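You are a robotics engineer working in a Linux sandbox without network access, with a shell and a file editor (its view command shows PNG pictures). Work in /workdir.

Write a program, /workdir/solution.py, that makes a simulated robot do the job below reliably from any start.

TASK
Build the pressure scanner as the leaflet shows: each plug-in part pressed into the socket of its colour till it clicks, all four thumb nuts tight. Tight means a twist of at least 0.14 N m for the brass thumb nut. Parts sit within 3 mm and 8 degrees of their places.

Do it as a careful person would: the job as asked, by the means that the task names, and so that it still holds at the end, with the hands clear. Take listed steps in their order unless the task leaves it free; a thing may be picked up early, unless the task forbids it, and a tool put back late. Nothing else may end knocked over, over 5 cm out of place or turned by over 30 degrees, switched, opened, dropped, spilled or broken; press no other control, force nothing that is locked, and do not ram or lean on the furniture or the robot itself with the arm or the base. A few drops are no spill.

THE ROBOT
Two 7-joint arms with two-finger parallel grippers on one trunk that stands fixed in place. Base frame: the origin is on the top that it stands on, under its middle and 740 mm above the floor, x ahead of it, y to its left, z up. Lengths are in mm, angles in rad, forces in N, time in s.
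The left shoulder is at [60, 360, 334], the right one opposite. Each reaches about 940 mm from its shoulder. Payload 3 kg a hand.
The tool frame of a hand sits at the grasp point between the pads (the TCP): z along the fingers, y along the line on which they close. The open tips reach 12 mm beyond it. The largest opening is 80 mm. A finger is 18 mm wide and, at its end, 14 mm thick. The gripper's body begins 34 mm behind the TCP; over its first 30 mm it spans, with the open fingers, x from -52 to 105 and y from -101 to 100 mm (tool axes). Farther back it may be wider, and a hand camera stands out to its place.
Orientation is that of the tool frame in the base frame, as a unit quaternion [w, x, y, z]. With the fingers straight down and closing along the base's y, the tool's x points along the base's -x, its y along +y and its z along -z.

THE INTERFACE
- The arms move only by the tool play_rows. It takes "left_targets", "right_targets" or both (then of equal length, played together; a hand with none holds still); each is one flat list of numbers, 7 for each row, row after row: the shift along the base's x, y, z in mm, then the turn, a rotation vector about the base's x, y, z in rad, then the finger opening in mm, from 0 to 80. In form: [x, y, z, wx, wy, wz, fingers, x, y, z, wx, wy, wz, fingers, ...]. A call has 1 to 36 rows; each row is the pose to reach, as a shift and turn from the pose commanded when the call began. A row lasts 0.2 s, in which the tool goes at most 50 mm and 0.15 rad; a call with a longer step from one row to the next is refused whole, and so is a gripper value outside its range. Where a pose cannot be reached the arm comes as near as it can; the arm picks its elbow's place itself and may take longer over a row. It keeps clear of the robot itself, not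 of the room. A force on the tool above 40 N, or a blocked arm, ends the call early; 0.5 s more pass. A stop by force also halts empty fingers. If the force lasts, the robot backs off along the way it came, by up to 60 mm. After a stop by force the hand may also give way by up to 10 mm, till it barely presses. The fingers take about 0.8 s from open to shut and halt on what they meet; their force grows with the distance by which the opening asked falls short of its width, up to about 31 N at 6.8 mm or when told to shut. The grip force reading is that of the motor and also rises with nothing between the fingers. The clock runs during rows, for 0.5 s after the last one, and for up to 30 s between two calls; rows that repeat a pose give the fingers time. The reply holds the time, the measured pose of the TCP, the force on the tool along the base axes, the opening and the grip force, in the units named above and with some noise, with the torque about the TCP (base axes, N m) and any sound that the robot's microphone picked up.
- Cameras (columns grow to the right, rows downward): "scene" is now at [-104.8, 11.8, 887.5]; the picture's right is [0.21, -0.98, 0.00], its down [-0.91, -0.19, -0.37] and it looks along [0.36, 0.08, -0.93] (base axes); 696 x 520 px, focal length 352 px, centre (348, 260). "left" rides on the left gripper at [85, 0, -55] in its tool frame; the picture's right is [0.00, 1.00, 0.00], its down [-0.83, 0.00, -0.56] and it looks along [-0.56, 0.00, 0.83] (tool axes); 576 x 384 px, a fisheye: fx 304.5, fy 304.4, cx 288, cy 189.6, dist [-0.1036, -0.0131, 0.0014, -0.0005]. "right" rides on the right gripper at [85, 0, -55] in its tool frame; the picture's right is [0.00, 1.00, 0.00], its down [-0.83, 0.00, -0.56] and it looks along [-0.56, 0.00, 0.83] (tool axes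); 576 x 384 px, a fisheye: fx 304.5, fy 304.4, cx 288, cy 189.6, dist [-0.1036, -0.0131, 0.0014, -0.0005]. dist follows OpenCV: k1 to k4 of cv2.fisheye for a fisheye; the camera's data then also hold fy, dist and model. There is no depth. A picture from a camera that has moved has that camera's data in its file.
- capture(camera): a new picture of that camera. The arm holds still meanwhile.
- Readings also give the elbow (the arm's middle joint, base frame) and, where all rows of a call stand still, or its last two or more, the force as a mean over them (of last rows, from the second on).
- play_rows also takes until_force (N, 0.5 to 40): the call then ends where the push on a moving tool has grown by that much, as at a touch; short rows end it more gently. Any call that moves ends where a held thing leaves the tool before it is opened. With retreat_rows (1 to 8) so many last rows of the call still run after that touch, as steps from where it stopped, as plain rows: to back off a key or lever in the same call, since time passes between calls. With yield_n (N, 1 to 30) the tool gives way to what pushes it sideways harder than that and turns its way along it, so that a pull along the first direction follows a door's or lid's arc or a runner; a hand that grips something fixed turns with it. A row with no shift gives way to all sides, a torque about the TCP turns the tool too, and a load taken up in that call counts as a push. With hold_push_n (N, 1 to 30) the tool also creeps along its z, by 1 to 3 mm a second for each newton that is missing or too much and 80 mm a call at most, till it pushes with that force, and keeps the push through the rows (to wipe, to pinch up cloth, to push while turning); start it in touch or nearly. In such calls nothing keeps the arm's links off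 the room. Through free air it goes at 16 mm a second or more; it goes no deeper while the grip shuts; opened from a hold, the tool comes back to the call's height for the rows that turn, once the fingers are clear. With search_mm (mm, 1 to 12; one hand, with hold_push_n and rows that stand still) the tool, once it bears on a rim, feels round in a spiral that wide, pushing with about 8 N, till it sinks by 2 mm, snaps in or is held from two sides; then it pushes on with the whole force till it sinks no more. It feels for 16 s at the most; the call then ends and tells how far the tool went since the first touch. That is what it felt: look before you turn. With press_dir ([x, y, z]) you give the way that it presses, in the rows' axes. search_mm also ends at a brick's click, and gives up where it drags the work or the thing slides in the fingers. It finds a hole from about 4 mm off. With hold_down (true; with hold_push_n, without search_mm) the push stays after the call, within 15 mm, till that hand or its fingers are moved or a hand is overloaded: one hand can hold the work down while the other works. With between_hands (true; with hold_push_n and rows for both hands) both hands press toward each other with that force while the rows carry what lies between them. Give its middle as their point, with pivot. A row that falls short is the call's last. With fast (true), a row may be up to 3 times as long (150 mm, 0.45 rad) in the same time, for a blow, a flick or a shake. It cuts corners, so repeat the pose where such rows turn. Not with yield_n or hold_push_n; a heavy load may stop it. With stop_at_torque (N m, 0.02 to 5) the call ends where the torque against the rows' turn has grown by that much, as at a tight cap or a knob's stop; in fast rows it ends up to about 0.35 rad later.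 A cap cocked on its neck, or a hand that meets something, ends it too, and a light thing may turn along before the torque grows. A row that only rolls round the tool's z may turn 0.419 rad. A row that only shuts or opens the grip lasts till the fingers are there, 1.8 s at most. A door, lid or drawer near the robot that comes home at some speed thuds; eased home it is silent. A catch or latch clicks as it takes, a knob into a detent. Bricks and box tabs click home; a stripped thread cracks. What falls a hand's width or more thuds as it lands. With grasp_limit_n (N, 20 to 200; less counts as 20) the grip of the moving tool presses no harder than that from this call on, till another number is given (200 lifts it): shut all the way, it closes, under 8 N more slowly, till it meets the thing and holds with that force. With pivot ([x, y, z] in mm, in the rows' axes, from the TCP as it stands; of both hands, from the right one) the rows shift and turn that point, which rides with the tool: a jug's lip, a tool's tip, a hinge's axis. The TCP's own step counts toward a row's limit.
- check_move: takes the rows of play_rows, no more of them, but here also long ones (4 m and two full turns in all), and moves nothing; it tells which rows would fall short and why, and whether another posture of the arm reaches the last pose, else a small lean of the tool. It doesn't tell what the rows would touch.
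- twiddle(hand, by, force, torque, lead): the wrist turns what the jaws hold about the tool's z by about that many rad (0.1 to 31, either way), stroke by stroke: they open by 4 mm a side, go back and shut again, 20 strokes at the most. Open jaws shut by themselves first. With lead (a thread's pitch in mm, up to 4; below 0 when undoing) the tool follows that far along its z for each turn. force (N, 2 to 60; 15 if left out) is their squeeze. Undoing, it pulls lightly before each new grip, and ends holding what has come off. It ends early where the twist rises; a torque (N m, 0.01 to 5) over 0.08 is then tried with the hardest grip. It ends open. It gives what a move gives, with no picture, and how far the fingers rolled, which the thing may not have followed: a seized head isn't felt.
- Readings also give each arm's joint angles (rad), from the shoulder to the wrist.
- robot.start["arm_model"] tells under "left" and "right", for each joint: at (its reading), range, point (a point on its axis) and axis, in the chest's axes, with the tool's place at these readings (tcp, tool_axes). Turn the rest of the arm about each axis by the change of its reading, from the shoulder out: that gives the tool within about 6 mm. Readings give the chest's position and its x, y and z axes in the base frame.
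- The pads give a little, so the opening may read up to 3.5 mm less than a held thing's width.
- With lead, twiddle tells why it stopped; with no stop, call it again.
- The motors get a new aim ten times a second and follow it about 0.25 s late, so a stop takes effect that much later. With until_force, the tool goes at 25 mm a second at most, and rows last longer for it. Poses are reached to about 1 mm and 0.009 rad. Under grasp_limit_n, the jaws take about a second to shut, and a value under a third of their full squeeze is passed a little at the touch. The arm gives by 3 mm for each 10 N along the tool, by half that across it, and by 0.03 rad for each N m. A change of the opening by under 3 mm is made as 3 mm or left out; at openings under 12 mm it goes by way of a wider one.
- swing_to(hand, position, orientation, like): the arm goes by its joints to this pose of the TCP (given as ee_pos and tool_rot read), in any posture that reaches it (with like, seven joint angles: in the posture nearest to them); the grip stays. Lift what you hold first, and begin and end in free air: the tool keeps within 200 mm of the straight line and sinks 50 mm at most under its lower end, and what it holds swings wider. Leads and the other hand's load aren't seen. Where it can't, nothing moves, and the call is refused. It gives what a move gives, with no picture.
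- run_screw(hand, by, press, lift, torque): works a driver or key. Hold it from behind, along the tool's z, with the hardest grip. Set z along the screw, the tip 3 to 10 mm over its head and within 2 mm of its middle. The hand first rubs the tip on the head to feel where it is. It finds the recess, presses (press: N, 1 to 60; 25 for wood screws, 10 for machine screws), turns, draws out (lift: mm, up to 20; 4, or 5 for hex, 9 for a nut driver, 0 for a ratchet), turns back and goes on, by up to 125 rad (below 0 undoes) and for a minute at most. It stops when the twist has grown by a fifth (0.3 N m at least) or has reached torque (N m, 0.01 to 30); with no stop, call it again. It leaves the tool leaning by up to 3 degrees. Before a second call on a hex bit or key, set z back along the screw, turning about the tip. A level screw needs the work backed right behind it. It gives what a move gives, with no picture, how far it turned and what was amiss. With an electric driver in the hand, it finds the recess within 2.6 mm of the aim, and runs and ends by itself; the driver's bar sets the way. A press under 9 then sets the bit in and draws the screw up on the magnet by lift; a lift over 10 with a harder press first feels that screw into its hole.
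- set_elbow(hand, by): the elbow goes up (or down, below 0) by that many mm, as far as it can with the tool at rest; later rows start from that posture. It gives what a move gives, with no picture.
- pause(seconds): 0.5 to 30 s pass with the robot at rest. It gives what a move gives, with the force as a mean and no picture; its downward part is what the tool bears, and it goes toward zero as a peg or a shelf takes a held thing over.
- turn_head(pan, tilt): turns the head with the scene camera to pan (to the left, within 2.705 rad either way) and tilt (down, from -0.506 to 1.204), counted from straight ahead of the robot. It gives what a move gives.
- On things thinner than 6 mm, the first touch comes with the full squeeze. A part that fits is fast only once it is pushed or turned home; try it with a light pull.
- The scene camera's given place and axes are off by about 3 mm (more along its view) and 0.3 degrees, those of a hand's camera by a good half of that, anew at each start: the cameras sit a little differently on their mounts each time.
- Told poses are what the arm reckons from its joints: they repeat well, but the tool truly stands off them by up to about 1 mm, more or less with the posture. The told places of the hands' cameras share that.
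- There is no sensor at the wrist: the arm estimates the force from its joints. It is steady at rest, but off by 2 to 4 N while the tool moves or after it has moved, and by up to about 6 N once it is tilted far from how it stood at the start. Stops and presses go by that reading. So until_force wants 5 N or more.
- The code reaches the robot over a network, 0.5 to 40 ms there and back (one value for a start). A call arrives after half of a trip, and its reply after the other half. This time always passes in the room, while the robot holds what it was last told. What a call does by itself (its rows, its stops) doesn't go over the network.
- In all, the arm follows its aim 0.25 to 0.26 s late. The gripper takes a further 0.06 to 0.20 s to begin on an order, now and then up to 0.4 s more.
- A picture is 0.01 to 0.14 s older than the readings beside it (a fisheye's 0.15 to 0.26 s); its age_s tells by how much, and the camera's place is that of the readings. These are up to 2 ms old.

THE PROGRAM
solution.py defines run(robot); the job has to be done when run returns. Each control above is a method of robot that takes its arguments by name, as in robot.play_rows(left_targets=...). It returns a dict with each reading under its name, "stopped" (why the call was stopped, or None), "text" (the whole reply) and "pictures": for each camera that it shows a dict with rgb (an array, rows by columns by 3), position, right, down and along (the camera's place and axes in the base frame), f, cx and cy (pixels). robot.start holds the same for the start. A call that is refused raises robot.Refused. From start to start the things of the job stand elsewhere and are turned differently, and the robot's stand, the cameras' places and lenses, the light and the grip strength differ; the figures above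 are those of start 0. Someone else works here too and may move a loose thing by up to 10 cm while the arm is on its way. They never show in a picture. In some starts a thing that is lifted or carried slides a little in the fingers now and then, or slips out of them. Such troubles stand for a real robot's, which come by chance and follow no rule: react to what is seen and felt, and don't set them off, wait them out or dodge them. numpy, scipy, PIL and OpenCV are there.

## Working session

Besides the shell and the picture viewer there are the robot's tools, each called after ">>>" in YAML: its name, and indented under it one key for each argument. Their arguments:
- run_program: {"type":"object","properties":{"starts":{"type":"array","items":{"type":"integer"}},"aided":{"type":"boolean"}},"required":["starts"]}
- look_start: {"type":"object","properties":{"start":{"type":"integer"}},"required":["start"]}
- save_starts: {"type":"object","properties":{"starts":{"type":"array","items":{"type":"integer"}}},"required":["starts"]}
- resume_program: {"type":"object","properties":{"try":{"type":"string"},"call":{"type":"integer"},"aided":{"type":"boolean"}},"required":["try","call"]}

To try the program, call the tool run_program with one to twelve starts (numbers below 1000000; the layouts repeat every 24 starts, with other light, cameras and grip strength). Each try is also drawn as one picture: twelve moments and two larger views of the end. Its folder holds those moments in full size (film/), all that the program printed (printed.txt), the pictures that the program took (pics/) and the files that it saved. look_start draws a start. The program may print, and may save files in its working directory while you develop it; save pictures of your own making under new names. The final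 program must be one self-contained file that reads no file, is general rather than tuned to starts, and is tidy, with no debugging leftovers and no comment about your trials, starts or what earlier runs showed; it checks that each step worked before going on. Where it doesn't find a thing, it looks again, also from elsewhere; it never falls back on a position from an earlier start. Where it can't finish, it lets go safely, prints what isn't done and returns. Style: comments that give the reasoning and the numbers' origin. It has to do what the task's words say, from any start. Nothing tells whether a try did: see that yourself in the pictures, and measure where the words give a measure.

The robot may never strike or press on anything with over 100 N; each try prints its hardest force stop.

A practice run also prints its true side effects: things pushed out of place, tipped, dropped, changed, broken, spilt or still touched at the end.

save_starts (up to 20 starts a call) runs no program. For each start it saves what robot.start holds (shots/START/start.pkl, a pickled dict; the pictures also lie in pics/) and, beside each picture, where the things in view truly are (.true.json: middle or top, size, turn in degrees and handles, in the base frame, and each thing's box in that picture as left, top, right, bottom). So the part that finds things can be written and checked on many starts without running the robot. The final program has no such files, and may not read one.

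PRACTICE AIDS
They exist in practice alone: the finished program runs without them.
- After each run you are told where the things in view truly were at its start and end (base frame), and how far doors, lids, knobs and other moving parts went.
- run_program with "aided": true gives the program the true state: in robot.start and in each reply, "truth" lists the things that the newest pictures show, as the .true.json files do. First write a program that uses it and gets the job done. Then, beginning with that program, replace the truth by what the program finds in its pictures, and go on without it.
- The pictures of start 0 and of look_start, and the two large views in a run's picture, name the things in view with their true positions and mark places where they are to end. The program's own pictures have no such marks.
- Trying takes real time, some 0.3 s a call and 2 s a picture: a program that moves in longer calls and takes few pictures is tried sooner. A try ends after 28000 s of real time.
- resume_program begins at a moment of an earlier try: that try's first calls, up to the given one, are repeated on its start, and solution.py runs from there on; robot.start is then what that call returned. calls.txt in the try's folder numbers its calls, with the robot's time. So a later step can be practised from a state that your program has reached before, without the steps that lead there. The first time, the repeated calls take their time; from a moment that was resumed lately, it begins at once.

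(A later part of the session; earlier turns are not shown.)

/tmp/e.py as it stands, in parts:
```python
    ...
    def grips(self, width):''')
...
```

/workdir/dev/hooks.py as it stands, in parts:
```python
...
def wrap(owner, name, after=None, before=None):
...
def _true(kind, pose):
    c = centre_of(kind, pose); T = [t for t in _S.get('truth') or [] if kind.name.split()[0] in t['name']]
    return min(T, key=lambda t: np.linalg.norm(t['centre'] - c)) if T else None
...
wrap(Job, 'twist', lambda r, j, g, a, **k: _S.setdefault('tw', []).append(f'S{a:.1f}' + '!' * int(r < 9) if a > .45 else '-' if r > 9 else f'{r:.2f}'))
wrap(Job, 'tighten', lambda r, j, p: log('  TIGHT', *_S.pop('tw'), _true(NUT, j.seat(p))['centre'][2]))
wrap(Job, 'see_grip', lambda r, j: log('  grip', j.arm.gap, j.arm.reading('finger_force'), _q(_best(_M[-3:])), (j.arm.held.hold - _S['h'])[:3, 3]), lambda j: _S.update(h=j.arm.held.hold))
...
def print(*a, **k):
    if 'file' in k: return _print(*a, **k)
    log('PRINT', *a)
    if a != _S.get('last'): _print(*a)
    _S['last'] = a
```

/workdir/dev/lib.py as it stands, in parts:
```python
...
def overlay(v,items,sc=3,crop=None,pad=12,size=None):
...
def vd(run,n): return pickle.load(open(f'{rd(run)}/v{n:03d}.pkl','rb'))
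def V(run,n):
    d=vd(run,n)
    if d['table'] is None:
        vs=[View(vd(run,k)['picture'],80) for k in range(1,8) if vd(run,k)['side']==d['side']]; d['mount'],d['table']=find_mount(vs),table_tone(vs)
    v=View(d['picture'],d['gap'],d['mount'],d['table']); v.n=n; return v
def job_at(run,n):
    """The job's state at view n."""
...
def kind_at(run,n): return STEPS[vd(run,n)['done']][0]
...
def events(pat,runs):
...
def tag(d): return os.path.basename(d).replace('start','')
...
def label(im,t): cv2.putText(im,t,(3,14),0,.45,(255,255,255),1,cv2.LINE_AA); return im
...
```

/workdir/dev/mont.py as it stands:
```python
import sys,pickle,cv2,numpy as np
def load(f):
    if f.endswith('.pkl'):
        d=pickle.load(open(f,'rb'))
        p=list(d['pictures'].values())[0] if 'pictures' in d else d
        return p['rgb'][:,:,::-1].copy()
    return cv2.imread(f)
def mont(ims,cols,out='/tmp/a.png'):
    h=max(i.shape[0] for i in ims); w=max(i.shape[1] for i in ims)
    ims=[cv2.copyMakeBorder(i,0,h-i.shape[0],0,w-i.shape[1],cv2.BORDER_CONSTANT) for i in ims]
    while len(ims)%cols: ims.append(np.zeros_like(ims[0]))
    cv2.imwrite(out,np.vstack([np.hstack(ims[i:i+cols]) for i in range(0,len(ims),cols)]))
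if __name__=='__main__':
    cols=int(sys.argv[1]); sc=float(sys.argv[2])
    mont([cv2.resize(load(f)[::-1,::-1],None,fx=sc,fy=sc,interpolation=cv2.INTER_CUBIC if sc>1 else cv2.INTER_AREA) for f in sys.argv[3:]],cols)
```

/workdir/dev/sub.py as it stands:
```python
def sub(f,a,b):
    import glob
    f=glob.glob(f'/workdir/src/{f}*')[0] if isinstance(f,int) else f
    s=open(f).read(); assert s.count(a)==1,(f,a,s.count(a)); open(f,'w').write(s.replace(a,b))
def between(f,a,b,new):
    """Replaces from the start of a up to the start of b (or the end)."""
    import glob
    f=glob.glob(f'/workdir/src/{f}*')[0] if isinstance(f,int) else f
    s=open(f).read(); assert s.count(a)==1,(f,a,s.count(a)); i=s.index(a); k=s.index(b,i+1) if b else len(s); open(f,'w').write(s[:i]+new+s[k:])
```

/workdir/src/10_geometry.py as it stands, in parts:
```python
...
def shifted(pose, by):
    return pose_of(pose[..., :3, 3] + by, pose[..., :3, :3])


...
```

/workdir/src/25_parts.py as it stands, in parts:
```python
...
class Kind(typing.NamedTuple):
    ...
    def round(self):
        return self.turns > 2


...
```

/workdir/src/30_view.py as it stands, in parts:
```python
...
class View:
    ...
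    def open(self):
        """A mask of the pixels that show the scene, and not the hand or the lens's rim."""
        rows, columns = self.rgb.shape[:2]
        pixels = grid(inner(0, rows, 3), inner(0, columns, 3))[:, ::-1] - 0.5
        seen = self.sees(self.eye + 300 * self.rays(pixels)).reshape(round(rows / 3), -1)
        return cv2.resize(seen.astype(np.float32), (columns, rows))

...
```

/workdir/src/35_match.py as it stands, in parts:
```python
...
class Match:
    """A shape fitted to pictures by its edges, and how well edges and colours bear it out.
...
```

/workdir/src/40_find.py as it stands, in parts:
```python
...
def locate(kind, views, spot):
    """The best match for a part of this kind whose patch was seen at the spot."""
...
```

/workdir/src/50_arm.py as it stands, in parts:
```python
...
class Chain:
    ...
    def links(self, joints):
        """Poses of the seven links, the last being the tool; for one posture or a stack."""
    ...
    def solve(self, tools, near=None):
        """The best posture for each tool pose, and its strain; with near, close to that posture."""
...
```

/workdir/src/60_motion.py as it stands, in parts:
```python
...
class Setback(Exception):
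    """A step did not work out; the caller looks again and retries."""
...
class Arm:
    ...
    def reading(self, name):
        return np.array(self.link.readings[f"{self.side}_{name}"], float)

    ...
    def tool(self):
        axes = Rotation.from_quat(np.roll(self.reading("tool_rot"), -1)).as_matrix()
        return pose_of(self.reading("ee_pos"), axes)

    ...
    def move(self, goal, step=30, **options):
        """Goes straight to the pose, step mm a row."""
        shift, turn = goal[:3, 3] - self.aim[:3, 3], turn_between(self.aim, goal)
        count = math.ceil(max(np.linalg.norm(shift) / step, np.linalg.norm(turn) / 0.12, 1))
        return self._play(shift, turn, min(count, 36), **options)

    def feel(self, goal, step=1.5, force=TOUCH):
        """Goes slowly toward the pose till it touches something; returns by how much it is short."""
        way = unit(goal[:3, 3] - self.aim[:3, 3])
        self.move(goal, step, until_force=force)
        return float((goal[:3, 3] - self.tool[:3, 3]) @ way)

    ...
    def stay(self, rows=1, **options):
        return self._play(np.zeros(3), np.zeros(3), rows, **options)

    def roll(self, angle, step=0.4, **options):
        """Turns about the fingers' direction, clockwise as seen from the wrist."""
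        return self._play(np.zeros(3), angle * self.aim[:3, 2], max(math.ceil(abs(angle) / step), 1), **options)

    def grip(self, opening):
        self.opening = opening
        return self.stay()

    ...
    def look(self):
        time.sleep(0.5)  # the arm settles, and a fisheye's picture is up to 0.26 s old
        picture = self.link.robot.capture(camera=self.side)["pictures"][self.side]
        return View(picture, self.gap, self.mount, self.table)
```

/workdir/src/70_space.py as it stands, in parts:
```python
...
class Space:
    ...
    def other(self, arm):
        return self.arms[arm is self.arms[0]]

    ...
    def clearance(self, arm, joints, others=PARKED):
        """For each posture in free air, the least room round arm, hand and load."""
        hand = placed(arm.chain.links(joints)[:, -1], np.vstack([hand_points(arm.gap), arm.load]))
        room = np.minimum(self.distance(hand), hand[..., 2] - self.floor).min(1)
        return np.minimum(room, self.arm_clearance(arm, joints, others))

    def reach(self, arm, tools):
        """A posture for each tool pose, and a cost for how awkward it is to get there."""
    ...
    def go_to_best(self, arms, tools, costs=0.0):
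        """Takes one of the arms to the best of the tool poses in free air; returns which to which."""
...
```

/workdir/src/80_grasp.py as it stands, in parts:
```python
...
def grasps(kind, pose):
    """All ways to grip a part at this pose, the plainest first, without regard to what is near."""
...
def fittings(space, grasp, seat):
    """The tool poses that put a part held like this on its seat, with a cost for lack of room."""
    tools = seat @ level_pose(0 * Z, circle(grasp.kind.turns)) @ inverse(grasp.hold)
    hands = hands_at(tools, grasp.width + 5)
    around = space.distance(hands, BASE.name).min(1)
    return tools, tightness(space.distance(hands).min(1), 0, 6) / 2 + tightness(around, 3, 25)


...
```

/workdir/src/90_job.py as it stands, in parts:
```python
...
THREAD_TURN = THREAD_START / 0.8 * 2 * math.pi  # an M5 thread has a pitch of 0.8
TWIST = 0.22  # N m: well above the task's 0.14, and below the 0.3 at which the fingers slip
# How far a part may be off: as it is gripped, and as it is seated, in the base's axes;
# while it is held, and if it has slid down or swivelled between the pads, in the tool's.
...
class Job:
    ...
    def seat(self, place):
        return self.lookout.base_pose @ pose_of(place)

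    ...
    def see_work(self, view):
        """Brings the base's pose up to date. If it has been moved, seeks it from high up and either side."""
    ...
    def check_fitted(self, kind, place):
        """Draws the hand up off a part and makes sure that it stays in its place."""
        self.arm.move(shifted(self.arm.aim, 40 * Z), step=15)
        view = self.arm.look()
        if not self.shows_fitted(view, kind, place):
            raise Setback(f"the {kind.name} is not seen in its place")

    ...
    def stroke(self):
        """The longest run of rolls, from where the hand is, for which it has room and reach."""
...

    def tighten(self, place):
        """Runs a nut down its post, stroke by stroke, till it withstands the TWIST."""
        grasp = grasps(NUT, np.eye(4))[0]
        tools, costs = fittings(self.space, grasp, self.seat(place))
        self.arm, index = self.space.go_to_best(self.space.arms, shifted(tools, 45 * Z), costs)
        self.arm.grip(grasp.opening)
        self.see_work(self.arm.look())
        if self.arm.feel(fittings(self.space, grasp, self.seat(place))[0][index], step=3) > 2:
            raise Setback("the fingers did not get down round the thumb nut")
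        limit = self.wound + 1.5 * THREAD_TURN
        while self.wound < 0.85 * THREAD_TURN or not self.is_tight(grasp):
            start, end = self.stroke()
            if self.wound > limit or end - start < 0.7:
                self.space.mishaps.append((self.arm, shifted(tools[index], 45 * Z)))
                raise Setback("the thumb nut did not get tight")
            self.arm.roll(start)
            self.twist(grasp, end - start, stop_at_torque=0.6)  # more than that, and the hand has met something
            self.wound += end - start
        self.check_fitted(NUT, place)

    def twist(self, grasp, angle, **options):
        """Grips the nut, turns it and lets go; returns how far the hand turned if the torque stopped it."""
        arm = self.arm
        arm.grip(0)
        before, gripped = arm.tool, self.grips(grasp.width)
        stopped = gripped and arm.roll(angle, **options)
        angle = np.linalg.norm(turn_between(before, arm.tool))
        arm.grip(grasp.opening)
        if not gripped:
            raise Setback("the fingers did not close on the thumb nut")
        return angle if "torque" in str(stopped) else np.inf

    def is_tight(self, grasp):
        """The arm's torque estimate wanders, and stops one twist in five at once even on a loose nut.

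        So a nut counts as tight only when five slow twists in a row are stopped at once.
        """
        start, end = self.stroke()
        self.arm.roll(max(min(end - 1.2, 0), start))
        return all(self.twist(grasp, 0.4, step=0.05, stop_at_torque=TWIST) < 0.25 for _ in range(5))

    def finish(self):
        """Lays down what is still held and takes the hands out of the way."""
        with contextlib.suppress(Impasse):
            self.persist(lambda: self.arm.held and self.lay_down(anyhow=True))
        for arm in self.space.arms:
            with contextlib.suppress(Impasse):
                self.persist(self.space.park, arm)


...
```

```bash
cd /workdir; cat dev/sub.py; python3 - <<'E'
exec(open('/workdir/dev/sub.py').read())
sub(90,"TWIST = 0.22  # N m: well above the task's 0.14, and below the 0.3 at which the fingers slip\n",
"NUT_GRIP = 30  # the fingers then slip at 0.3 N m: twice the task's twist, yet too little to turn the base\n")
between(90,"    def tighten(self, place):","    def finish(self):",'''    def tighten(self, place):
        """Runs a nut down its post, stroke by stroke, till the fingers slip on it."""
        grasp = grasps(NUT, np.eye(4))[0]
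        tools, costs = fittings(self.space, grasp, self.seat(place))
        self.arm, index = self.space.go_to_best(self.space.arms, shifted(tools, 45 * Z), costs)
        self.space.mishaps.append((self.arm, self.arm.aim))  # should this try fail, the next is another
        self.arm.grip(grasp.opening)
        self.see_work(self.arm.look())
        if self.arm.feel(fittings(self.space, grasp, self.seat(place))[0][index], step=3) > 2:
            raise Setback("the fingers did not get down round the thumb nut")
        limit = self.wound + 1.5 * THREAD_TURN
        while not self.twist(grasp.width):
            if self.wound > limit:
                raise Setback("the thumb nut did not get tight")
        self.check_fitted(NUT, place)

    def twist(self, width):
        """Turns the nut on by one stroke; tells whether it is tight."""
        arm, (start, end) = self.arm, self.stroke()
        if end - start < 1.1:
            raise Setback("the hand has no room to turn")
        arm.move(shifted(arm.aim, 6 * Z))  # open, the fingers would catch on the sockets beside the nut
        arm.roll(start)
        arm.feel(shifted(arm.aim, -6 * Z))
        arm.grip(0, grasp_limit_n=NUT_GRIP)
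        try:
            if not self.grips(width):
                raise Setback("the fingers did not close on the thumb nut")
            if self.wound > 0.85 * THREAD_TURN:
                if self.is_tight():
                    return True
                start, self.wound = start + 1, self.wound + 1
            arm.roll(end - start, stop_at_torque=0.6)  # more than that, and the hand has met something
            self.wound += end - start
            return False
        finally:
            arm.grip(width + 5.5, grasp_limit_n=200)

    def is_tight(self):
        """Turns the gripped nut on by 1 rad, unless it stands fast.

        The arm's torque reading wanders by as much as the task's twist, but the fingers tell it:
        the nut has eight flats, and its corners force the pads apart only at a twist of
        diameter * sin(22.5 degrees) * grip force. That is 0.16 N m at 24 N, before any friction.
        """
        gaps = [self.arm.gap]
        for _ in range(10):
            self.arm.roll(0.1)
            gaps.append(self.arm.gap)
            if gaps[-1] - min(gaps) > 0.45:  # two steps of the reading; a corner makes three
                return True
        return False

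''')
sub(60,'''    def grip(self, opening):
        self.opening = opening
        return self.stay()''','''    def grip(self, opening, **options):
        self.opening = opening
        return self.stay(**options)''')
import re
h=open('/workdir/dev/hooks.py').read()
h=re.sub(r"wrap\(Job, 'twist'.*\n","wrap(Job, 'is_tight', lambda r, j: _S.setdefault('tw', []).append(f\"{j.wound:.0f}:{'T' if r else '-'}F{j.arm.reading('finger_force'):.0f}\"))\n",h)
h=h.replace("_true(NUT, j.seat(p))['centre'][2]))","(_true(NUT, j.seat(p)) or {}).get('centre')))")
open('/workdir/dev/hooks.py','w').write(h)
E
dev/lg 031_11 40 130; dev/lg 031_6 169 330 -g 'fit|GRASP|!!|STEP|grip|hold'
```

```text
def sub(f,a,b):
    import glob
    f=glob.glob(f'/workdir/src/{f}*')[0] if isinstance(f,int) else f
    s=open(f).read(); assert s.count(a)==1,(f,a,s.count(a)); open(f,'w').write(s.replace(a,b))
def between(f,a,b,new):
    """Replaces from the start of a up to the start of b (or the end)."""
    import glob
    f=glob.glob(f'/workdir/src/{f}*')[0] if isinstance(f,int) else f
    s=open(f).read(); assert s.count(a)==1,(f,a,s.count(a)); i=s.index(a); k=s.index(b,i+1) if b else len(s); open(f,'w').write(s[:i]+new+s[k:])
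c40 INSERTED off [-0.1 -0.1 -0.1]
c43 seated f0.56 e0.68 c0.66 [-0.5 -1. 0.3] yaw -0 tilt 0.3
c43 DONE sensor board
c43 STEP 1 white sensor (48, -32, 24.3)
c51 fit white sensor [16, 17] q0.04 e0.06 c0.64 [81.6 281.2 55.7] yaw 16 tilt 0.0 ERR [-227.4 445.2 58.9] tilt 90
c51 fit white sensor [16, 17] q0.10 e0.16 c0.65 [28.5 282.7 0. ] yaw 80 tilt 0.0 ERR [-280.5 446.7 3.3] tilt 90
c56 fit white sensor [18, 19] q0.12 e0.31 c0.37 [443.7 -345.1 8.9] yaw 152 tilt 90.0 ERR [135.2 -168.9 -0.1] tilt 90
c60 fit white sensor [20, 21] q0.47 e0.66 c0.70 [321.9 -166.3 8.9] yaw -79 tilt 90.0 ERR [0.9 0.2 -0.1] tilt 90
c60 GRASP left cost 8.9 square False lay 0.86 open 26.0 [305.6 -162.9 22.5] yaw 168 tilt 147.9 room [26.2]
c64 !! pick Setback the white sensor is no longer where it was
c64 STEP 1 white sensor (48, -32, 24.3)
c69 fit white sensor [23, 24] q0.42 e0.64 c0.66 [322. -166. 8.9] yaw -144 tilt 90.0 ERR [1. 0.4 -0.1] tilt 90
c69 GRASP left cost 8.9 square False lay 0.86 open 26.0 [305.6 -162.7 22.4] yaw 168 tilt 147.9 room [26.3]
c73 !! pick Setback the white sensor is no longer where it was
c73 STEP 1 white sensor (48, -32, 24.3)
c78 fit white sensor [26, 27] q0.44 e0.65 c0.67 [322.2 -166.4 8.9] yaw -91 tilt 90.0 ERR [1.2 0.2 -0.1] tilt 90
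c78 GRASP left cost 8.9 square False lay 0.86 open 26.0 [305.9 -162.9 22.5] yaw 168 tilt 147.9 room [26.1]
c82 !! pick Setback the white sensor is no longer where it was
c82 STEP 1 white sensor (48, -32, 24.3)
c87 fit white sensor [29, 30] q0.43 e0.64 c0.67 [322. -166.3 8.9] yaw -118 tilt 90.0 ERR [1. 0.2 -0.1] tilt 90
c87 GRASP left cost 8.9 square False lay 0.86 open 26.0 [305.7 -162.8 22.5] yaw 168 tilt 147.9 room [26.2]
c91 !! pick Setback the white sensor is no longer where it was
c91 STEP 1 white sensor (48, -32, 24.3)
c96 fit white sensor [32, 33] q0.42 e0.64 c0.65 [322.1 -166.1 8.9] yaw -133 tilt 90.0 ERR [1.1 0.3 -0.1] tilt 90
c96 GRASP left cost 8.9 square False lay 0.86 open 26.0 [305.7 -162.8 22.5] yaw 168 tilt 147.9 room [26.2]
c100 !! pick Setback the white sensor is no longer where it was
c100 STEP 1 white sensor (48, -32, 24.3)
c105 fit white sensor [35, 36] q0.45 e0.65 c0.68 [322. -166.4 8.9] yaw -108 tilt 90.0 ERR [1. 0.2 -0.1] tilt 90
c105 GRASP left cost 8.9 square False lay 0.86 open 26.0 [305.7 -162.9 22.5] yaw 168 tilt 147.9 room [26.1]
c109 !! pick Setback the white sensor is no longer where it was
c111 END
c169 STEP 5 spacer (-62, 40, 23)
c174 fit spacer [49, 50] q0.67 e0.68 c0.99 [206. -66.3 0. ] yaw 0 tilt 0.0 ERR [-1. -1.3 0. ] tilt 0
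c174 GRASP left cost 0.0 square True lay 0.00 open 20.0 [206. -66.3 18. ] yaw 60 tilt 180.0 room [39.2]
c177 !! pick Setback the spacer is no longer where it was
c177 STEP 5 spacer (-62, 40, 23)
c183 fit spacer [53, 54] q0.79 e0.79 c1.00 [281.5 58. -0. ] yaw 0 tilt 0.0 ERR [-1.5 -2. -0. ] tilt 0
c183 GRASP left cost 0.0 square True lay 0.00 open 20.0 [281.5 58. 18. ] yaw -180 tilt 180.0 room [46.2]
c186 fit spacer [53, 54, 55] q0.76 e0.76 c1.00 [281.5 58. -0. ] yaw -0 tilt 0.0 ERR [-1.5 -2. -0. ] tilt 0
c190 grip 11.0 30.7 f0.53 e0.80 c0.31 [-2.2 -0.1 -0. ]
c194 hold f0.73 e0.80 c0.83 [0.1 -0. -0. ] 0 | slid f0.74 e0.80 c0.84 [0.3 -0. -0.1] 0 TRUE [-0.5 2.3 -1.1] tilt 0
c201 STEP 6 spacer (62, 40, 23)
c206 fit spacer [59, 60] q0.82 e0.82 c1.00 [146. -243.6 -0. ] yaw 0 tilt 0.0 ERR [-1. -1.6 -0. ] tilt 0
c206 GRASP left cost 6.8 square False lay -0.40 open 20.0 [147.2 -241.6 17.5] yaw 60 tilt 157.1 room [11.4]
c210 fit spacer [59, 60, 61] q0.74 e0.75 c1.00 [145.5 -243.4 -0. ] yaw -0 tilt 0.0 ERR [-1.5 -1.4 -0. ] tilt 0
c214 grip 11.3 30.7 f0.28 e0.61 c-0.10 [1.2 -0.1 -1.3]
c217 hold f0.32 e0.72 c-0.10 [0.1 0.1 -0. ] -0 | slid f0.32 e0.72 c-0.10 [0. 0. 0.] -1 TRUE [1.4 0.6 -0.6] tilt 0
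c227 fit spacer [64, 65] q0.70 e0.70 c1.00 [123.4 -151.3 -0. ] yaw 0 tilt 0.0 ERR [-1.6 -1.3 -0. ] tilt 0
c227 GRASP left cost 0.0 square True lay 0.00 open 20.0 [123.4 -151.3 18. ] yaw 75 tilt 180.0 room [26.]
c230 fit spacer [64, 65, 66] q0.68 e0.68 c1.00 [123.6 -151.6 -0. ] yaw -0 tilt 0.0 ERR [-1.4 -1.6 -0. ] tilt 0
c234 grip 11.3 31.2 f0.75 e0.75 c1.00 [0.5 -0.1 -0. ]
c237 hold f0.71 e0.72 c0.98 [-0. 0.1 -0. ] 0 | slid f0.73 e0.74 c0.98 [0.3 0.1 -0.2] 0 TRUE [0.8 1.9 -1. ] tilt 0
c241 . play_ l [405.7 -18.8 41. ] F [-0.5 -0.2 2.5] gap 11.3 {'hold_push_n': 8, 'search_mm': 4} STOP it sank and bears again, or is held from two sides
c245 STEP 7 spacer (62, -8, 23)
c249 fit spacer [70, 71] q0.64 e0.67 c0.96 [376.1 -225.1 6. ] yaw -174 tilt 90.0 ERR [-1.9 -1. -0. ] tilt 90
c249 GRASP left cost 13.2 square False lay 0.00 open 20.0 [368.1 -225.8 13.5] yaw 6 tilt 180.0 room [61.7]
c252 fit spacer [70, 71, 72] q0.67 e0.68 c0.98 [376.4 -225.4 6. ] yaw -174 tilt 90.0 ERR [-1.5 -1.4 -0. ] tilt 90
c256 grip 10.3 30.8 f0.54 e0.80 c0.34 [0.1 -0.1 -0. ]
c260 hold f0.83 e0.85 c0.95 [-0. 0. 0.] 1 | slid f0.83 e0.85 c0.95 [0.1 0. -0.1] 1 TRUE [0.9 -1.1 -0.7] tilt 89
c269 fit spacer [75, 76] q0.54 e0.62 c0.88 [479.7 277.4 6. ] yaw -11 tilt 90.0 ERR [-0.5 -1.6 -0. ] tilt 90
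c269 GRASP left cost 7.1 square False lay 0.86 open 20.0 [494.6 274.5 16.4] yaw -11 tilt 147.9 room [34.2]
c272 !! pick Setback the spacer is no longer where it was
c273 STEP 7 spacer (62, -8, 23)
c278 fit spacer [78, 79] q0.56 e0.61 c0.92 [498.8 273.8 6. ] yaw 169 tilt 90.0 ERR [-1. -1.3 -0. ] tilt 90
c278 GRASP left cost 12.0 square False lay -0.00 open 20.0 [487.1 276. 13.5] yaw 169 tilt 180.0 room [76.8]
c281 fit spacer [78, 79, 80] q0.59 e0.63 c0.93 [498.8 273.7 6. ] yaw 169 tilt 90.0 ERR [-1. -1.4 -0. ] tilt 90
c285 grip 10.3 30.8 f0.58 e0.78 c0.49 [-1.9 -0.1 -0. ]
c288 hold f0.48 e0.63 c0.52 [0.1 -0.1 -0. ] 0 | slid f0.47 e0.62 c0.52 [0.1 -0. -0. ] 0 TRUE [0.4 1.9 -0.1] tilt 90
c297 fit spacer [83, 84] q0.53 e0.62 c0.87 [477.5 277.9 6. ] yaw -11 tilt 90.0 ERR [-1.7 -2. -0. ] tilt 90
c297 GRASP left cost 7.1 square False lay 0.86 open 20.0 [492.4 275. 16.4] yaw -11 tilt 147.9 room [35.4]
c300 fit spacer [83, 84, 85] q0.47 e0.56 c0.83 [479.2 277.5 6. ] yaw -11 tilt 90.0 ERR [0. -2.4 -0. ] tilt 90
c304 grip 10.6 31.2 f0.13 e0.54 c-0.51 [-0.5 -0.1 0.3]
c308 hold f0.41 e0.96 c-0.15 [0.1 -0. -0. ] 0 | slid f0.41 e0.96 c-0.15 [0.1 -0. -0. ] 0 TRUE [-0.8 0.6 -1. ] tilt 9
c317 fit spacer [88, 89] q0.75 e0.75 c1.00 [499.1 274.4 0. ] yaw -0 tilt 0.0 ERR [-0.9 -1.6 0. ] tilt 0
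c317 GRASP left cost 0.0 square True lay 0.00 open 20.0 [499.1 274.4 18. ] yaw 150 tilt 180.0 room [82.3]
c320 fit spacer [88, 89, 90] q0.73 e0.73 c1.00 [498.8 274.6 -0. ] yaw -0 tilt 0.0 ERR [-1.2 -1.4 -0. ] tilt 0
c324 grip 11.0 31.0 f0.69 e0.77 c0.81 [-1.9 -0.1 -0. ]
c328 hold f0.73 e0.73 c1.00 [0.1 0. -0. ] 0 | slid f0.74 e0.74 c1.00 [0.3 0. -0.1] 1 TRUE [0.7 2.6 -1.2] tilt 0
```

```bash
cd /workdir; cat > /tmp/t.py <<'E'
exec(open('/workdir/dev/lib.py').read())
ev=events('no longer where it was',['031'])
seen=set(); ims=[]
for d,n,l in ev:
    if 'pick' not in l: continue
    key=(d,) if '11' in tag(d) else (d,n)
    if key in seen: continue
    seen.add(key)
    k=kind_at(d,n); vs=[V(d,n-2),V(d,n-1)]; v=V(d,n)
    T=[t for t in vd(d,n-1)['truth'] if k.name.split()[0] in t['name']]; t=min(T,key=lambda t:np.linalg.norm(t['centre'][:2]-v.tool[:2,3]))
    m=locate(k,vs,np.array(t['centre'])+3*Z); h=Match(k.shape,m.pose,[v],LEVEL,spans=WIDE)
    print(tag(d),n,k.name,t['centre'],[u['centre'] for u in vd(d,n)['truth'] if u['name']==t['name']],round(m.quality,2),'hover e',round(h.edges,2),'c',round(h.colours,2))
    ims.append(label(overlay(v,[(k.shape,h.pose)],.8),f'{tag(d)} {n}'))
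mont(ims[:9],3)
E
python3 /tmp/t.py
```

```text
031_11 22 white sensor [309.0, -164.0, 9.0] [[309.0, -164.0, 9.0]] 0.47 hover e 0.46 c 0.32
031_18 22 white sensor [310.0, -57.0, 9.0] [[310.0, -57.0, 9.0]] 0.47 hover e 0.41 c 0.24
031_18 25 white sensor [310.0, -57.0, 9.0] [[310.0, -57.0, 9.0]] 0.43 hover e 0.42 c 0.25
031_20 13 sensor board [233.0, 371.0, 17.0] [[233.0, 371.0, 17.0]] 0.57 hover e 0.74 c 0.04
031_20 16 sensor board [233.0, 371.0, 17.0] [[233.0, 371.0, 17.0]] 0.56 hover e 0.72 c 0.03
031_20 19 sensor board [233.0, 371.0, 17.0] [[233.0, 371.0, 17.0]] 0.55 hover e 0.75 c 0.05
031_20 22 sensor board [233.0, 371.0, 17.0] [[233.0, 371.0, 17.0]] 0.55 hover e 0.75 c 0.01
031_20 25 sensor board [233.0, 371.0, 17.0] [[233.0, 371.0, 17.0]] 0.55 hover e 0.74 c 0.03
031_6 51 spacer [207.0, -65.0, 10.0] [[283.0, 60.0, 10.0], [368.0, -225.0, 6.0], [147.0, -242.0, 10.0], [169.0, -119.0, 10.0]] 0.67 hover e 0.02 c -1.0
031_6 77 spacer [490.0, 277.0, 6.0] [[413.0, 107.0, 33.0], [490.0, 277.0, 6.0], [404.0, -17.0, 33.0], [169.0, -119.0, 10.0]] 0.54 hover e 0.48 c 0.51
031_7 10 sensor board [203.0, 215.0, 21.0] [[142.0, 192.0, 15.0]] 0.57 hover e 0.08 c -0.5
```

View /tmp/a.png

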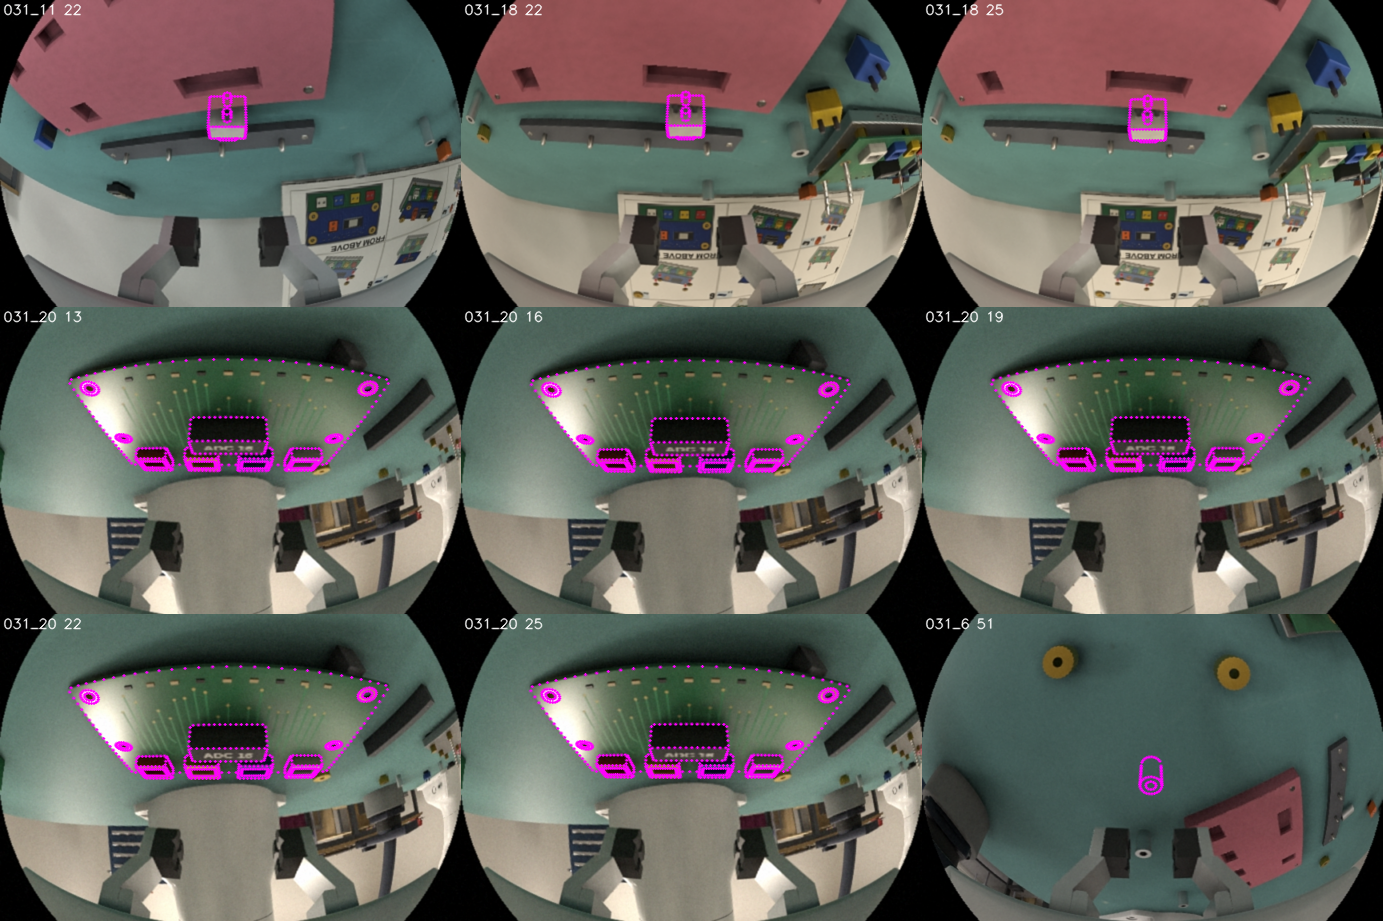

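```bash
cd /workdir; dev/lg 031 -g 'fit .* \[\d+, \d+, \d+\] ' | grep -v "base\|c[0-9]\{1,2\} " | awk '{for(i=1;i<=NF;i++) if($i ~ /^e0\./){e=substr($i,2); c=substr($(i+1),2)}; print e*(1+c)/2, $0}' | sort -n | head -5 | cut -c1-120;  dev/lg 028 -g 'fit .* \[\d+, \d+, \d+\] ' | grep -v "base\|c[0-9]\{1,2\} " | awk '{for(i=1;i<=NF;i++) if($i ~ /^e0\./){e=substr($i,2); c=substr($(i+1),2)}; print e*(1+c)/2, $0}' | sort -n | head -5 | cut -c1-120; dev/lg 031_20 20 45; echo; dev/lg 031_7 20 60 -a; echo; dev/lg 031_23 60 140; 
```

```text
0.2992 6:c154 fit red sensor [43, 44, 45] q0.16 e0.44 c0.36 [175.7 51.7 -0. ] yaw -97 tilt 0.0 ERR [-0.3 -2.3 0.2] tilt 
0.34425 6:c889 fit controller [157, 158, 159] q0.18 e0.51 c0.35 [511.1 -322.3 0. ] yaw 22 tilt 0.1 ERR [1.1 1.7 0. ] til
0.38305 8:c106 fit blue sensor [29, 30, 31] q0.30 e0.47 c0.63 [103.7 5.1 -0. ] yaw -105 tilt 0.0 ERR [0.7 1.1 0.2] tilt 
0.39325 6:c359 fit spacer [100, 101, 102] q0.24 e0.55 c0.43 [167.2 -120.1 -0. ] yaw -0 tilt 0.0 ERR [-1.8 -1.1 -0. ] til
0.4116 8:c125 fit blue sensor [34, 35, 36] q0.33 e0.49 c0.68 [147.6 -98.6 -0. ] yaw 71 tilt 0.0 ERR [-0.4 0.4 0.2] tilt 
0.3795 4:c153 fit blue sensor [40, 41, 42] q0.30 e0.46 c0.65 [149.7 -124.8 -0. ] yaw -20 tilt 0.0 ERR [-1.3 0.2 0.2] til
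0.38955 1:c290 fit spacer [70, 71, 72] q0.25 e0.53 c0.47 [77.1 -110.1 -0. ] yaw 0 tilt 0.0 ERR [1.1 0.9 -0. ] tilt 0
0.4131 1:c170 fit red sensor [41, 42, 43] q0.29 e0.54 c0.53 [56.3 -71.1 -0. ] yaw -34 tilt 0.0 ERR [0.3 0.9 0.2] tilt 0
0.4293 5:c128 fit red sensor [36, 37, 38] q0.32 e0.54 c0.59 [169.6 -119.4 -0. ] yaw -4 tilt 0.0 ERR [-0.4 -0.4 0.2] tilt
0.43725 4:c133 fit blue sensor [35, 36, 37] q0.34 e0.53 c0.65 [36.6 -168.9 -0. ] yaw -31 tilt 0.0 ERR [-1.4 0.1 0.2] til
c20 fit base [7, 6, 4] q0.50 e0.65 c0.78 [261.3 69.5 -0. ] yaw -101 tilt 0.1 ERR [0.2 0.5 -1. ] tilt 0
c20 fit sensor board [5, 7, 6] q0.48 e0.65 c0.73 [233.7 370.2 8. ] yaw -80 tilt 6.9 ERR [0.7 0.1 -1.6] tilt 7
c20 fit logger board [5, 6, 7] q0.48 e0.68 c0.72 [470.6 365.4 -0. ] yaw 30 tilt 0.0 ERR [0.6 0.4 -0. ] tilt 0
c20 STEP 0 sensor board (0, 0, 21)
c24 fit sensor board [8, 9] q0.58 e0.78 c0.74 [234.1 370.2 8.6] yaw -80 tilt 6.6 ERR [1.1 0. -1. ] tilt 7
c24 GRASP left cost 8.3 square False lay 0.86 open 41.0 [242.4 373.2 21.8] yaw -178 tilt 129.5 room [29.]
c27 fit sensor board [8, 9, 10] q0.57 e0.76 c0.74 [234. 370.3 8.9] yaw -80 tilt 6.7 ERR [1. 0.2 -0.8] tilt 7
c29 . play_ l [242.5 373.9 25.9] F [-2.4 -2.2 2.3] gap 41.0 uf STOP touch
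c30 !! pick Setback the fingers did not get down round the sensor board
c31 STEP 0 sensor board (0, 0, 21)
c35 fit sensor board [11, 12] q0.57 e0.77 c0.74 [233.9 370.3 8.8] yaw -80 tilt 6.8 ERR [0.9 0.2 -0.8] tilt 7
c35 GRASP left cost 7.7 square False lay -0.56 open 41.0 [240.9 373.3 23.2] yaw 6 tilt 146.4 room [28.9]
c38 !! call Refused it found no way there; nothing moved
c39 !! call Refused it found no way there; nothing moved
c41 !! pick Setback the sensor board is no longer where it was
c41 STEP 0 sensor board (0, 0, 21)

c20 view 7 left [172.3 170.5 409.2]
c20 fit base [7, 6, 4] q0.45 e0.60 c0.75 [265.1 48.4 -0. ] yaw 100 tilt 0.1 ERR [0. 0.4 -1. ] tilt 0
c20 fit sensor board [7, 6, 5] q0.37 e0.61 c0.61 [205.9 216.4 10.6] yaw 17 tilt 8.2 ERR [1.9 1.5 -3.1] tilt 9
c20 fit logger board [6, 5, 7] q0.41 e0.63 c0.65 [387. 261.6 13.3] yaw -79 tilt 0.0 ERR [2. 1.6 -0.7] tilt 0
c20 STEP 0 sensor board (0, 0, 21)
c21 . swing l [238.6 204.9 149.1] F [0.2 0.2 -0.3] gap 79.9
c22 view 8 left [212.2 234.8 239.7]
c23 . swing l [317. 624.8 467.2] F [1.1 -0.1 -0.5] gap 79.9
c24 . swing r [227.4 204.1 130. ] F [0. 0.1 0.7] gap 79.9
c25 view 9 right [285.3 143.5 184.8]
c25 fit sensor board [8, 9] q0.57 e0.72 c0.79 [204.2 214.6 14.2] yaw 17 tilt 8.8 ERR [0.1 -0.2 0.5] tilt 9
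c25 GRASP right cost 7.0 square False lay -0.22 open 41.0 [201.2 217.7 29.2] yaw -71 tilt 168.7 room [20.4]
c26 . play_ r [228.3 203.9 130.4] F [0. -0.5 0.7] gap 41.0
c27 . swing r [195. 215.6 78.6] F [0.1 -1.1 1.3] gap 41.0
c28 view 10 right [214.9 126.5 119.4]
c28 !! pick Setback the sensor board is no longer where it was
c28 PRINT Trying again: the sensor board is no longer where it was.
c28 STEP 0 sensor board (0, 0, 21)
c29 . swing r [315.1 214.5 138.9] F [-0.3 0.6 0.3] gap 41.0
c30 . swing r [240.4 229.4 157.8] F [1.5 -0.4 0.2] gap 41.0
c31 view 11 right [204.6 215.7 249.6]
c32 . swing r [195.8 188.2 158.7] F [0. 0.6 0.3] gap 41.0
c33 view 12 right [157.7 189. 250.2]
c34 . swing r [270.4 169.6 200.1] F [-0.1 -1. 0. ] gap 41.0
c35 . swing r [149.7 169.8 139.4] F [0. -0.1 1.7] gap 41.0
c36 view 13 right [148.1 86.3 194.4]
c36 fit sensor board [12, 13] q0.56 e0.71 c0.79 [143.3 191.7 8.6] yaw 5 tilt 6.0 ERR [0.5 -0.4 1. ] tilt 6
c36 GRASP right cost 1.8 square True lay 0.00 open 41.0 [141.7 191.5 24.1] yaw -85 tilt 174.0 room [4.3]
c37 . play_ r [150.2 169.9 139.7] F [0.1 -0.1 1.8] gap 41.0
c37 !! call Refused it found no way there; nothing moved
c38 . play_ r [138.2 188.1 80.2] F [0.7 -0.1 0.7] gap 41.0
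c38 !! pick Setback the arm was stopped on its way
c38 PRINT Trying again: the arm was stopped on its way.
c38 STEP 0 sensor board (0, 0, 21)

c61 fit white sensor [17, 18, 19] q0.44 e0.67 c0.65 [81.6 -31.2 -0. ] yaw -127 tilt 0.0 ERR [-0.4 -2.2 0.2] tilt 0
c65 grip 17.1 43.1 f0.62 e0.76 c0.62 [2. -0.2 0. ]
c69 hold f0.49 e0.66 c0.48 [0. 0.1 0. ] -0 | slid f0.51 e0.69 c0.48 [-0.2 0.1 0.1] -1 TRUE [-1.1 1.6 -0.2] tilt 1
c71 . play_ l [429.3 480.5 17.5] F [-0.1 0.7 4. ] gap 17.1 uf STOP touch
c78 fit white sensor [22, 23] q0.58 e0.68 c0.86 [425.1 473.9 -0. ] yaw -43 tilt 0.0 ERR [0.1 -2.1 0.2] tilt 0
c78 GRASP left cost 0.0 square True lay 0.00 open 26.0 [425.1 473.9 19.5] yaw 137 tilt 180.0 room [52.]
c81 fit white sensor [22, 23, 24] q0.56 e0.68 c0.83 [424.9 474.1 -0. ] yaw -43 tilt 0.0 ERR [-0.1 -1.9 0.2] tilt 0
c85 grip 17.1 42.8 f0.43 e0.56 c0.56 [0.7 0.1 0. ]
c88 !! call Refused it found no way there; nothing moved
c89 !! call Refused it found no way there; nothing moved
c90 !! call Refused it found no way there; nothing moved
c91 !! call Refused it found no way there; nothing moved
c93 hold f0.43 e0.62 c0.40 [-0. -0.1 0. ] -2 | slid f0.45 e0.65 c0.40 [-0.1 -0.1 -0. ] -2 TRUE [1.5 -0.1 -0.3] tilt 0
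c93 work f0.59 e0.70 c0.69 [268.8 152.4 -0.7] yaw -88 tilt 0.1 ERR [-0.2 -1.6 -1.7] tilt 0
c94 insert at [238.8 102.5 44. ] yaw 92 tilt 180.0
c96 . play_ l [239. 102.6 45.7] F [-0.2 0.7 3. ] gap 17.1 {'until_force': 12} STOP touch
c97 . play_ l [238.6 102.8 44.6] F [0.7 0.3 -0.2] gap 17.1 {'until_force': 28} STOP touch HEARD snap
c98 INSERTED off [-0.1 0.2 0.4]
c101 seated f0.70 e0.73 c0.93 [0.6 -0.5 0.1] yaw 0 tilt 0.6
c101 DONE white sensor
c101 STEP 2 blue sensor (16, -32, 24.3)
c106 fit blue sensor [28, 29] q0.39 e0.52 c0.76 [346.9 -13.9 -0. ] yaw -12 tilt 0.0 ERR [-0.1 -0.9 0.2] tilt 0
c106 GRASP left cost 0.0 square True lay 0.00 open 26.0 [346.9 -13.9 19.5] yaw 168 tilt 180.0 room [39.9]
c109 fit blue sensor [28, 29, 30] q0.38 e0.53 c0.71 [347.6 -14.5 -0. ] yaw -12 tilt 0.0 ERR [0.6 -1.5 0.2] tilt 0
c113 grip 17.1 43.2 f0.43 e0.51 c0.69 [0.5 0.1 0. ]
c114 !! line_up Setback there is no room for the hand
c114 STEP 2 blue sensor (16, -32, 24.3)
c114 !! line_up Setback there is no room for the hand
c114 STEP 2 blue sensor (16, -32, 24.3)
c114 !! line_up Setback there is no room for the hand
c114 STEP 2 blue sensor (16, -32, 24.3)
c114 !! line_up Setback there is no room for the hand
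c114 STEP 2 blue sensor (16, -32, 24.3)
c114 !! line_up Setback there is no room for the hand
c114 STEP 2 blue sensor (16, -32, 24.3)
c114 !! line_up Setback there is no room for the hand
c117 hold f0.47 e0.55 c0.70 [-0.5 -0.2 0. ] -2 | slid f0.47 e0.57 c0.67 [-0.1 -0.1 -0.4] -3 TRUE [0.6 1.1 -0.4] tilt 0
c119 . play_ l [475.8 424.7 19.5] F [0.7 0.2 1.2] gap 17.1 uf STOP touch
c123 END
```

```bash
cd /workdir; dev/lg 031_18 75 260 | cut -c1-170
```

```text
c78 fit white sensor [26, 27] q0.44 e0.72 c0.62 [320.9 -54.3 8.9] yaw -81 tilt 90.0 ERR [-1.2 0.8 -0.1] tilt 90
c78 GRASP left cost 8.9 square False lay 0.86 open 26.0 [304.4 -56.8 22.5] yaw -171 tilt 147.9 room [36.9]
c82 fit white sensor [26, 27, 28] q0.37 e0.64 c0.57 [319.9 -54.4 8.9] yaw -81 tilt 90.0 ERR [-2.2 0.7 -0.1] tilt 90
c86 grip 17.3 24.6 f0.07 e0.17 c-0.25 [0. 0. 0.]
c91 hold f0.52 e0.64 c0.63 [-1. -0.1 -0. ] 1 | slid f0.52 e0.66 c0.59 [-0.1 -0.2 -0.9] 0 TRUE [-1.5 -1.9 0.5] tilt 9
c93 . play_ l [529.9 435.9 20.8] F [0. 1. 0.7] gap 17.3 uf STOP touch
c100 fit white sensor [31, 32] q0.53 e0.67 c0.79 [523.7 425.8 -0. ] yaw -22 tilt 0.0 ERR [-2.3 -0.2 0.2] tilt 0
c100 GRASP left cost 0.0 square True lay 0.00 open 26.0 [523.7 425.8 19.5] yaw 158 tilt 180.0 room [89.7]
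c103 fit white sensor [31, 32, 33] q0.50 e0.65 c0.77 [523.9 425.9 -0. ] yaw -22 tilt 0.0 ERR [-2.1 -0.1 0.2] tilt 0
c107 grip 17.3 23.7 f0.45 e0.53 c0.68 [-1.6 -0. 0. ]
c111 hold f0.44 e0.58 c0.52 [0. -0. 0.] -2 | slid f0.47 e0.61 c0.53 [-0. -0. 0.] -3 TRUE [-0.5 1.1 -0.5] tilt 0
c111 work f0.61 e0.68 c0.79 [313.4 127.2 -0.9] yaw -73 tilt 0.2 ERR [-1.7 0.1 -1.9] tilt 0
c112 insert at [296.6 73.3 44. ] yaw 107 tilt 180.0
c114 . play_ l [297.5 73. 45.6] F [-1.1 0.3 0. ] gap 17.3 {'until_force': 12} STOP touch
c115 . play_ l [297.3 72.8 44. ] F [-4.3 6. 15.5] gap 17.3 {'until_force': 28} STOP touch HEARD snap
c116 INSERTED off [0.7 -0.5 -0. ]
c119 seated f0.64 e0.69 c0.87 [0.1 -0.7 -1.7] yaw 0 tilt 1.0
c119 DONE white sensor
c119 STEP 2 blue sensor (16, -32, 24.3)
c124 fit blue sensor [37, 38] q0.40 e0.54 c0.74 [239.5 14. -0. ] yaw 10 tilt 0.0 ERR [-1.5 2. 0.2] tilt 0
c124 GRASP left cost 0.6 square True lay 0.00 open 23.0 [239.5 14. 19.5] yaw 10 tilt 180.0 room [61.1]
c127 fit blue sensor [37, 38, 39] q0.35 e0.52 c0.67 [239.8 12.3 -0. ] yaw 10 tilt 0.0 ERR [-1.2 0.3 0.2] tilt 0
c131 grip 17.3 23.7 f0.35 e0.52 c0.36 [1. 0.1 0. ]
c135 hold f0.54 e0.60 c0.82 [-0.1 -0.1 0. ] -1 | slid f0.52 e0.57 c0.83 [-0.1 -0.1 -0.1] -1 TRUE [-0.4 1.6 -0.3] tilt 0
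c135 work f0.56 e0.63 c0.78 [313.1 126.9 -0.9] yaw -73 tilt 0.2 ERR [-2. -0.2 -1.9] tilt 0
c136 insert at [287.3 101.4 44. ] yaw 107 tilt 180.0
c138 . play_ l [288.2 101.6 45.4] F [0.9 0.8 2.2] gap 17.3 {'until_force': 12} STOP touch
c139 . play_ l [288.3 101.4 44.4] F [2.3 -0.1 -0.2] gap 17.3 {'until_force': 28} STOP touch HEARD snap
c140 INSERTED off [1. 0. 0.4]
c143 seated f0.55 e0.60 c0.84 [0.2 -0.1 -1.3] yaw -0 tilt 1.5
c143 DONE blue sensor
c143 STEP 3 yellow sensor (-16, -32, 24.3)
c148 fit yellow sensor [43, 44] q0.50 e0.71 c0.70 [280.4 11.9 -0. ] yaw -54 tilt 0.0 ERR [-3.6 0.9 0.2] tilt 0
c148 GRASP left cost 1.8 square True lay 0.00 open 26.0 [280.4 11.9 25.5] yaw 126 tilt 180.0 room [49.8]
c151 fit yellow sensor [43, 44, 45] q0.47 e0.68 c0.68 [281.7 11.8 -0. ] yaw -55 tilt 0.0 ERR [-2.3 0.8 0.2] tilt 0
c155 grip 17.0 23.7 f0.49 e0.56 c0.74 [-1.7 -0. 0. ]
c156 !! line_up Setback there is no free way for the arm
c156 STEP 3 yellow sensor (-16, -32, 24.3)
c156 !! line_up Setback there is no free way for the arm
c156 STEP 3 yellow sensor (-16, -32, 24.3)
c156 !! line_up Setback there is no free way for the arm
c156 STEP 3 yellow sensor (-16, -32, 24.3)
c156 !! line_up Setback there is no free way for the arm
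c156 STEP 3 yellow sensor (-16, -32, 24.3)
c156 !! line_up Setback there is no free way for the arm
c156 STEP 3 yellow sensor (-16, -32, 24.3)
c156 !! line_up Setback there is no free way for the arm
c159 hold f0.54 e0.62 c0.74 [0. 0. 0.] -1 | slid f0.53 e0.57 c0.85 [-0.1 0. 0.8] 2 TRUE [-1.3 0.2 -0.7] tilt 0
c161 . play_ l [423.8 200.7 26. ] F [-0.2 1. 0.6] gap 17.0 uf STOP touch
c165 END
```

```bash
cd /workdir; cat > /tmp/t.py <<'E'
exec(open('/workdir/dev/lib.py').read())
for run,n in (('031_18',46),('031_23',31)):
    j=job_at(run,n); d=vd(run,n); k,place=j.to_do[0]; arm=j.arm; sp=j.space
    arm.held=grasps(k,np.eye(4))[0]._replace(hold=d['hold'])
    q,s=arm.chain.solve(shifted(arm.tool,50*Z)[None],arm.joints); arm.link.readings[arm.side+'_joint angles']=q[0]
    print(run,arm.side,q,sp.clearance(arm,q))
    tools,costs=fittings(sp,arm.held,j.seat(place)); rise=(POST_TOP+14-place[2])*Z
    for T in (tools,shifted(tools,rise)):
        q,c=sp.reach(arm,T); print(costs,c,sp.clearance(arm,q)); print(q); print(' other',sp.reach(sp.other(arm),T)[1])
    g=q[np.argmin(c)]
    print(sp.clearance(arm,np.linspace(arm.joints,g,20)).round())
    for h in (60,170):
        for e in (arm.joints,g):
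            u,s=arm.chain.solve(shifted(arm.chain.links(e)[-1],h*Z)[None],e); print(h,u,s,sp.clearance(arm,np.linspace(e,u[0],12)).round())
E
python3 /tmp/t.py
```

```text
031_18 left [[ 0.88  0.19  0.11  2.68 -0.07  0.28  0.11]] [21.59]
[0.14 0.14] [2.02 2.54] [-3.7 -3.7]
[[-0.02  0.2   0.59  2.89 -0.9   0.14  0.17]
 [-0.06  0.2   0.62  2.88 -0.92  0.15 -2.95]]
 other [2.4  1.54]
[0.14 0.14] [3.82 4.07] [27.6  28.38]
[[-1.06  0.69  1.53  2.87 -1.29  0.72  0.39]
 [-1.06  0.71  1.52  2.87 -1.31  0.74 -2.75]]
 other [2.57 1.52]
[ 22.   7.  -5. -16. -24. -31. -35. -38. -38. -38. -35. -31. -26. -20. -12.  -4.   6.  16.  24.  28.]
60 [[ 0.96 -0.01  0.04  2.69  0.    0.46  0.05]] [0.11] [22. 27. 32. 38. 43. 49. 54. 60. 65. 70. 72. 72.]
60 [[-0.27 -0.92  1.33  2.89  1.16  1.01 -1.25]] [3.] [28. 16.  7. 18. 22. 29. 35. 37. 38. 39. 42. 47.]
170 [[ 0.92 -0.28  0.09  2.62  0.04  0.8   0.03]] [0.1] [22. 36. 51. 67. 75. 77. 77. 77. 76. 76. 41. 40.]
170 [[ 0.41 -0.72  0.42  2.86  0.33  0.98 -0.73]] [1.14] [28.  7.  0. -1.  7. 24. 35. 41. 46. 43. 49. 52.]
031_23 left [[ 0.84  0.31  0.07  2.48 -0.05  0.35  0.74]] [22.17]
[0.71 0.71] [2.98 3.45] [-3.7 -3.7]
[[-0.38  0.33  0.93  2.89 -1.37  0.27  0.35]
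 [-0.36  0.32  0.91  2.89 -1.36  0.26 -2.79]]
 other [1.93 1.57]
[0.71 0.71] [inf inf] [-95.15  28.38]
[[-2.97 -3.09 -0.75  2.52  0.06 -2.56 -3.7 ]
 [ 1.04 -0.12 -0.17  3.07 -0.1   0.19 -3.7 ]]
 other [1.95 1.55]
[ 22.  25.  20.  -7.  15.  67.  58.  52.  67.  42.  -3.  -8. -31. -26.  -9.  12.  -9. -38. -63. -95.]
60 [[ 0.83  0.15  0.08  2.5  -0.02  0.5   0.71]] [0.13] [22. 28. 33. 39. 41. 37. 40. 36. 39. 42. 45. 48.]
60 [[-2.35 -2.95 -0.13  2.53  0.06 -2.72 -3.7 ]] [inf] [-95. -93. -90. -88. -85. -83. -81. -78. -76. -73. -71. -70.]
170 [[ 0.85 -0.1   0.07  2.44  0.02  0.8   0.69]] [0.12] [22. 37. 37. 37. 45. 52. 60. 68. 76. 84. 88. 88.]
170 [[-0.11 -1.33  1.    2.87  0.96  1.48 -1.41]] [2.19] [-95. -66. -46. -19.  11.   5. -22. -26. -16.  40.  64.  46.]
```

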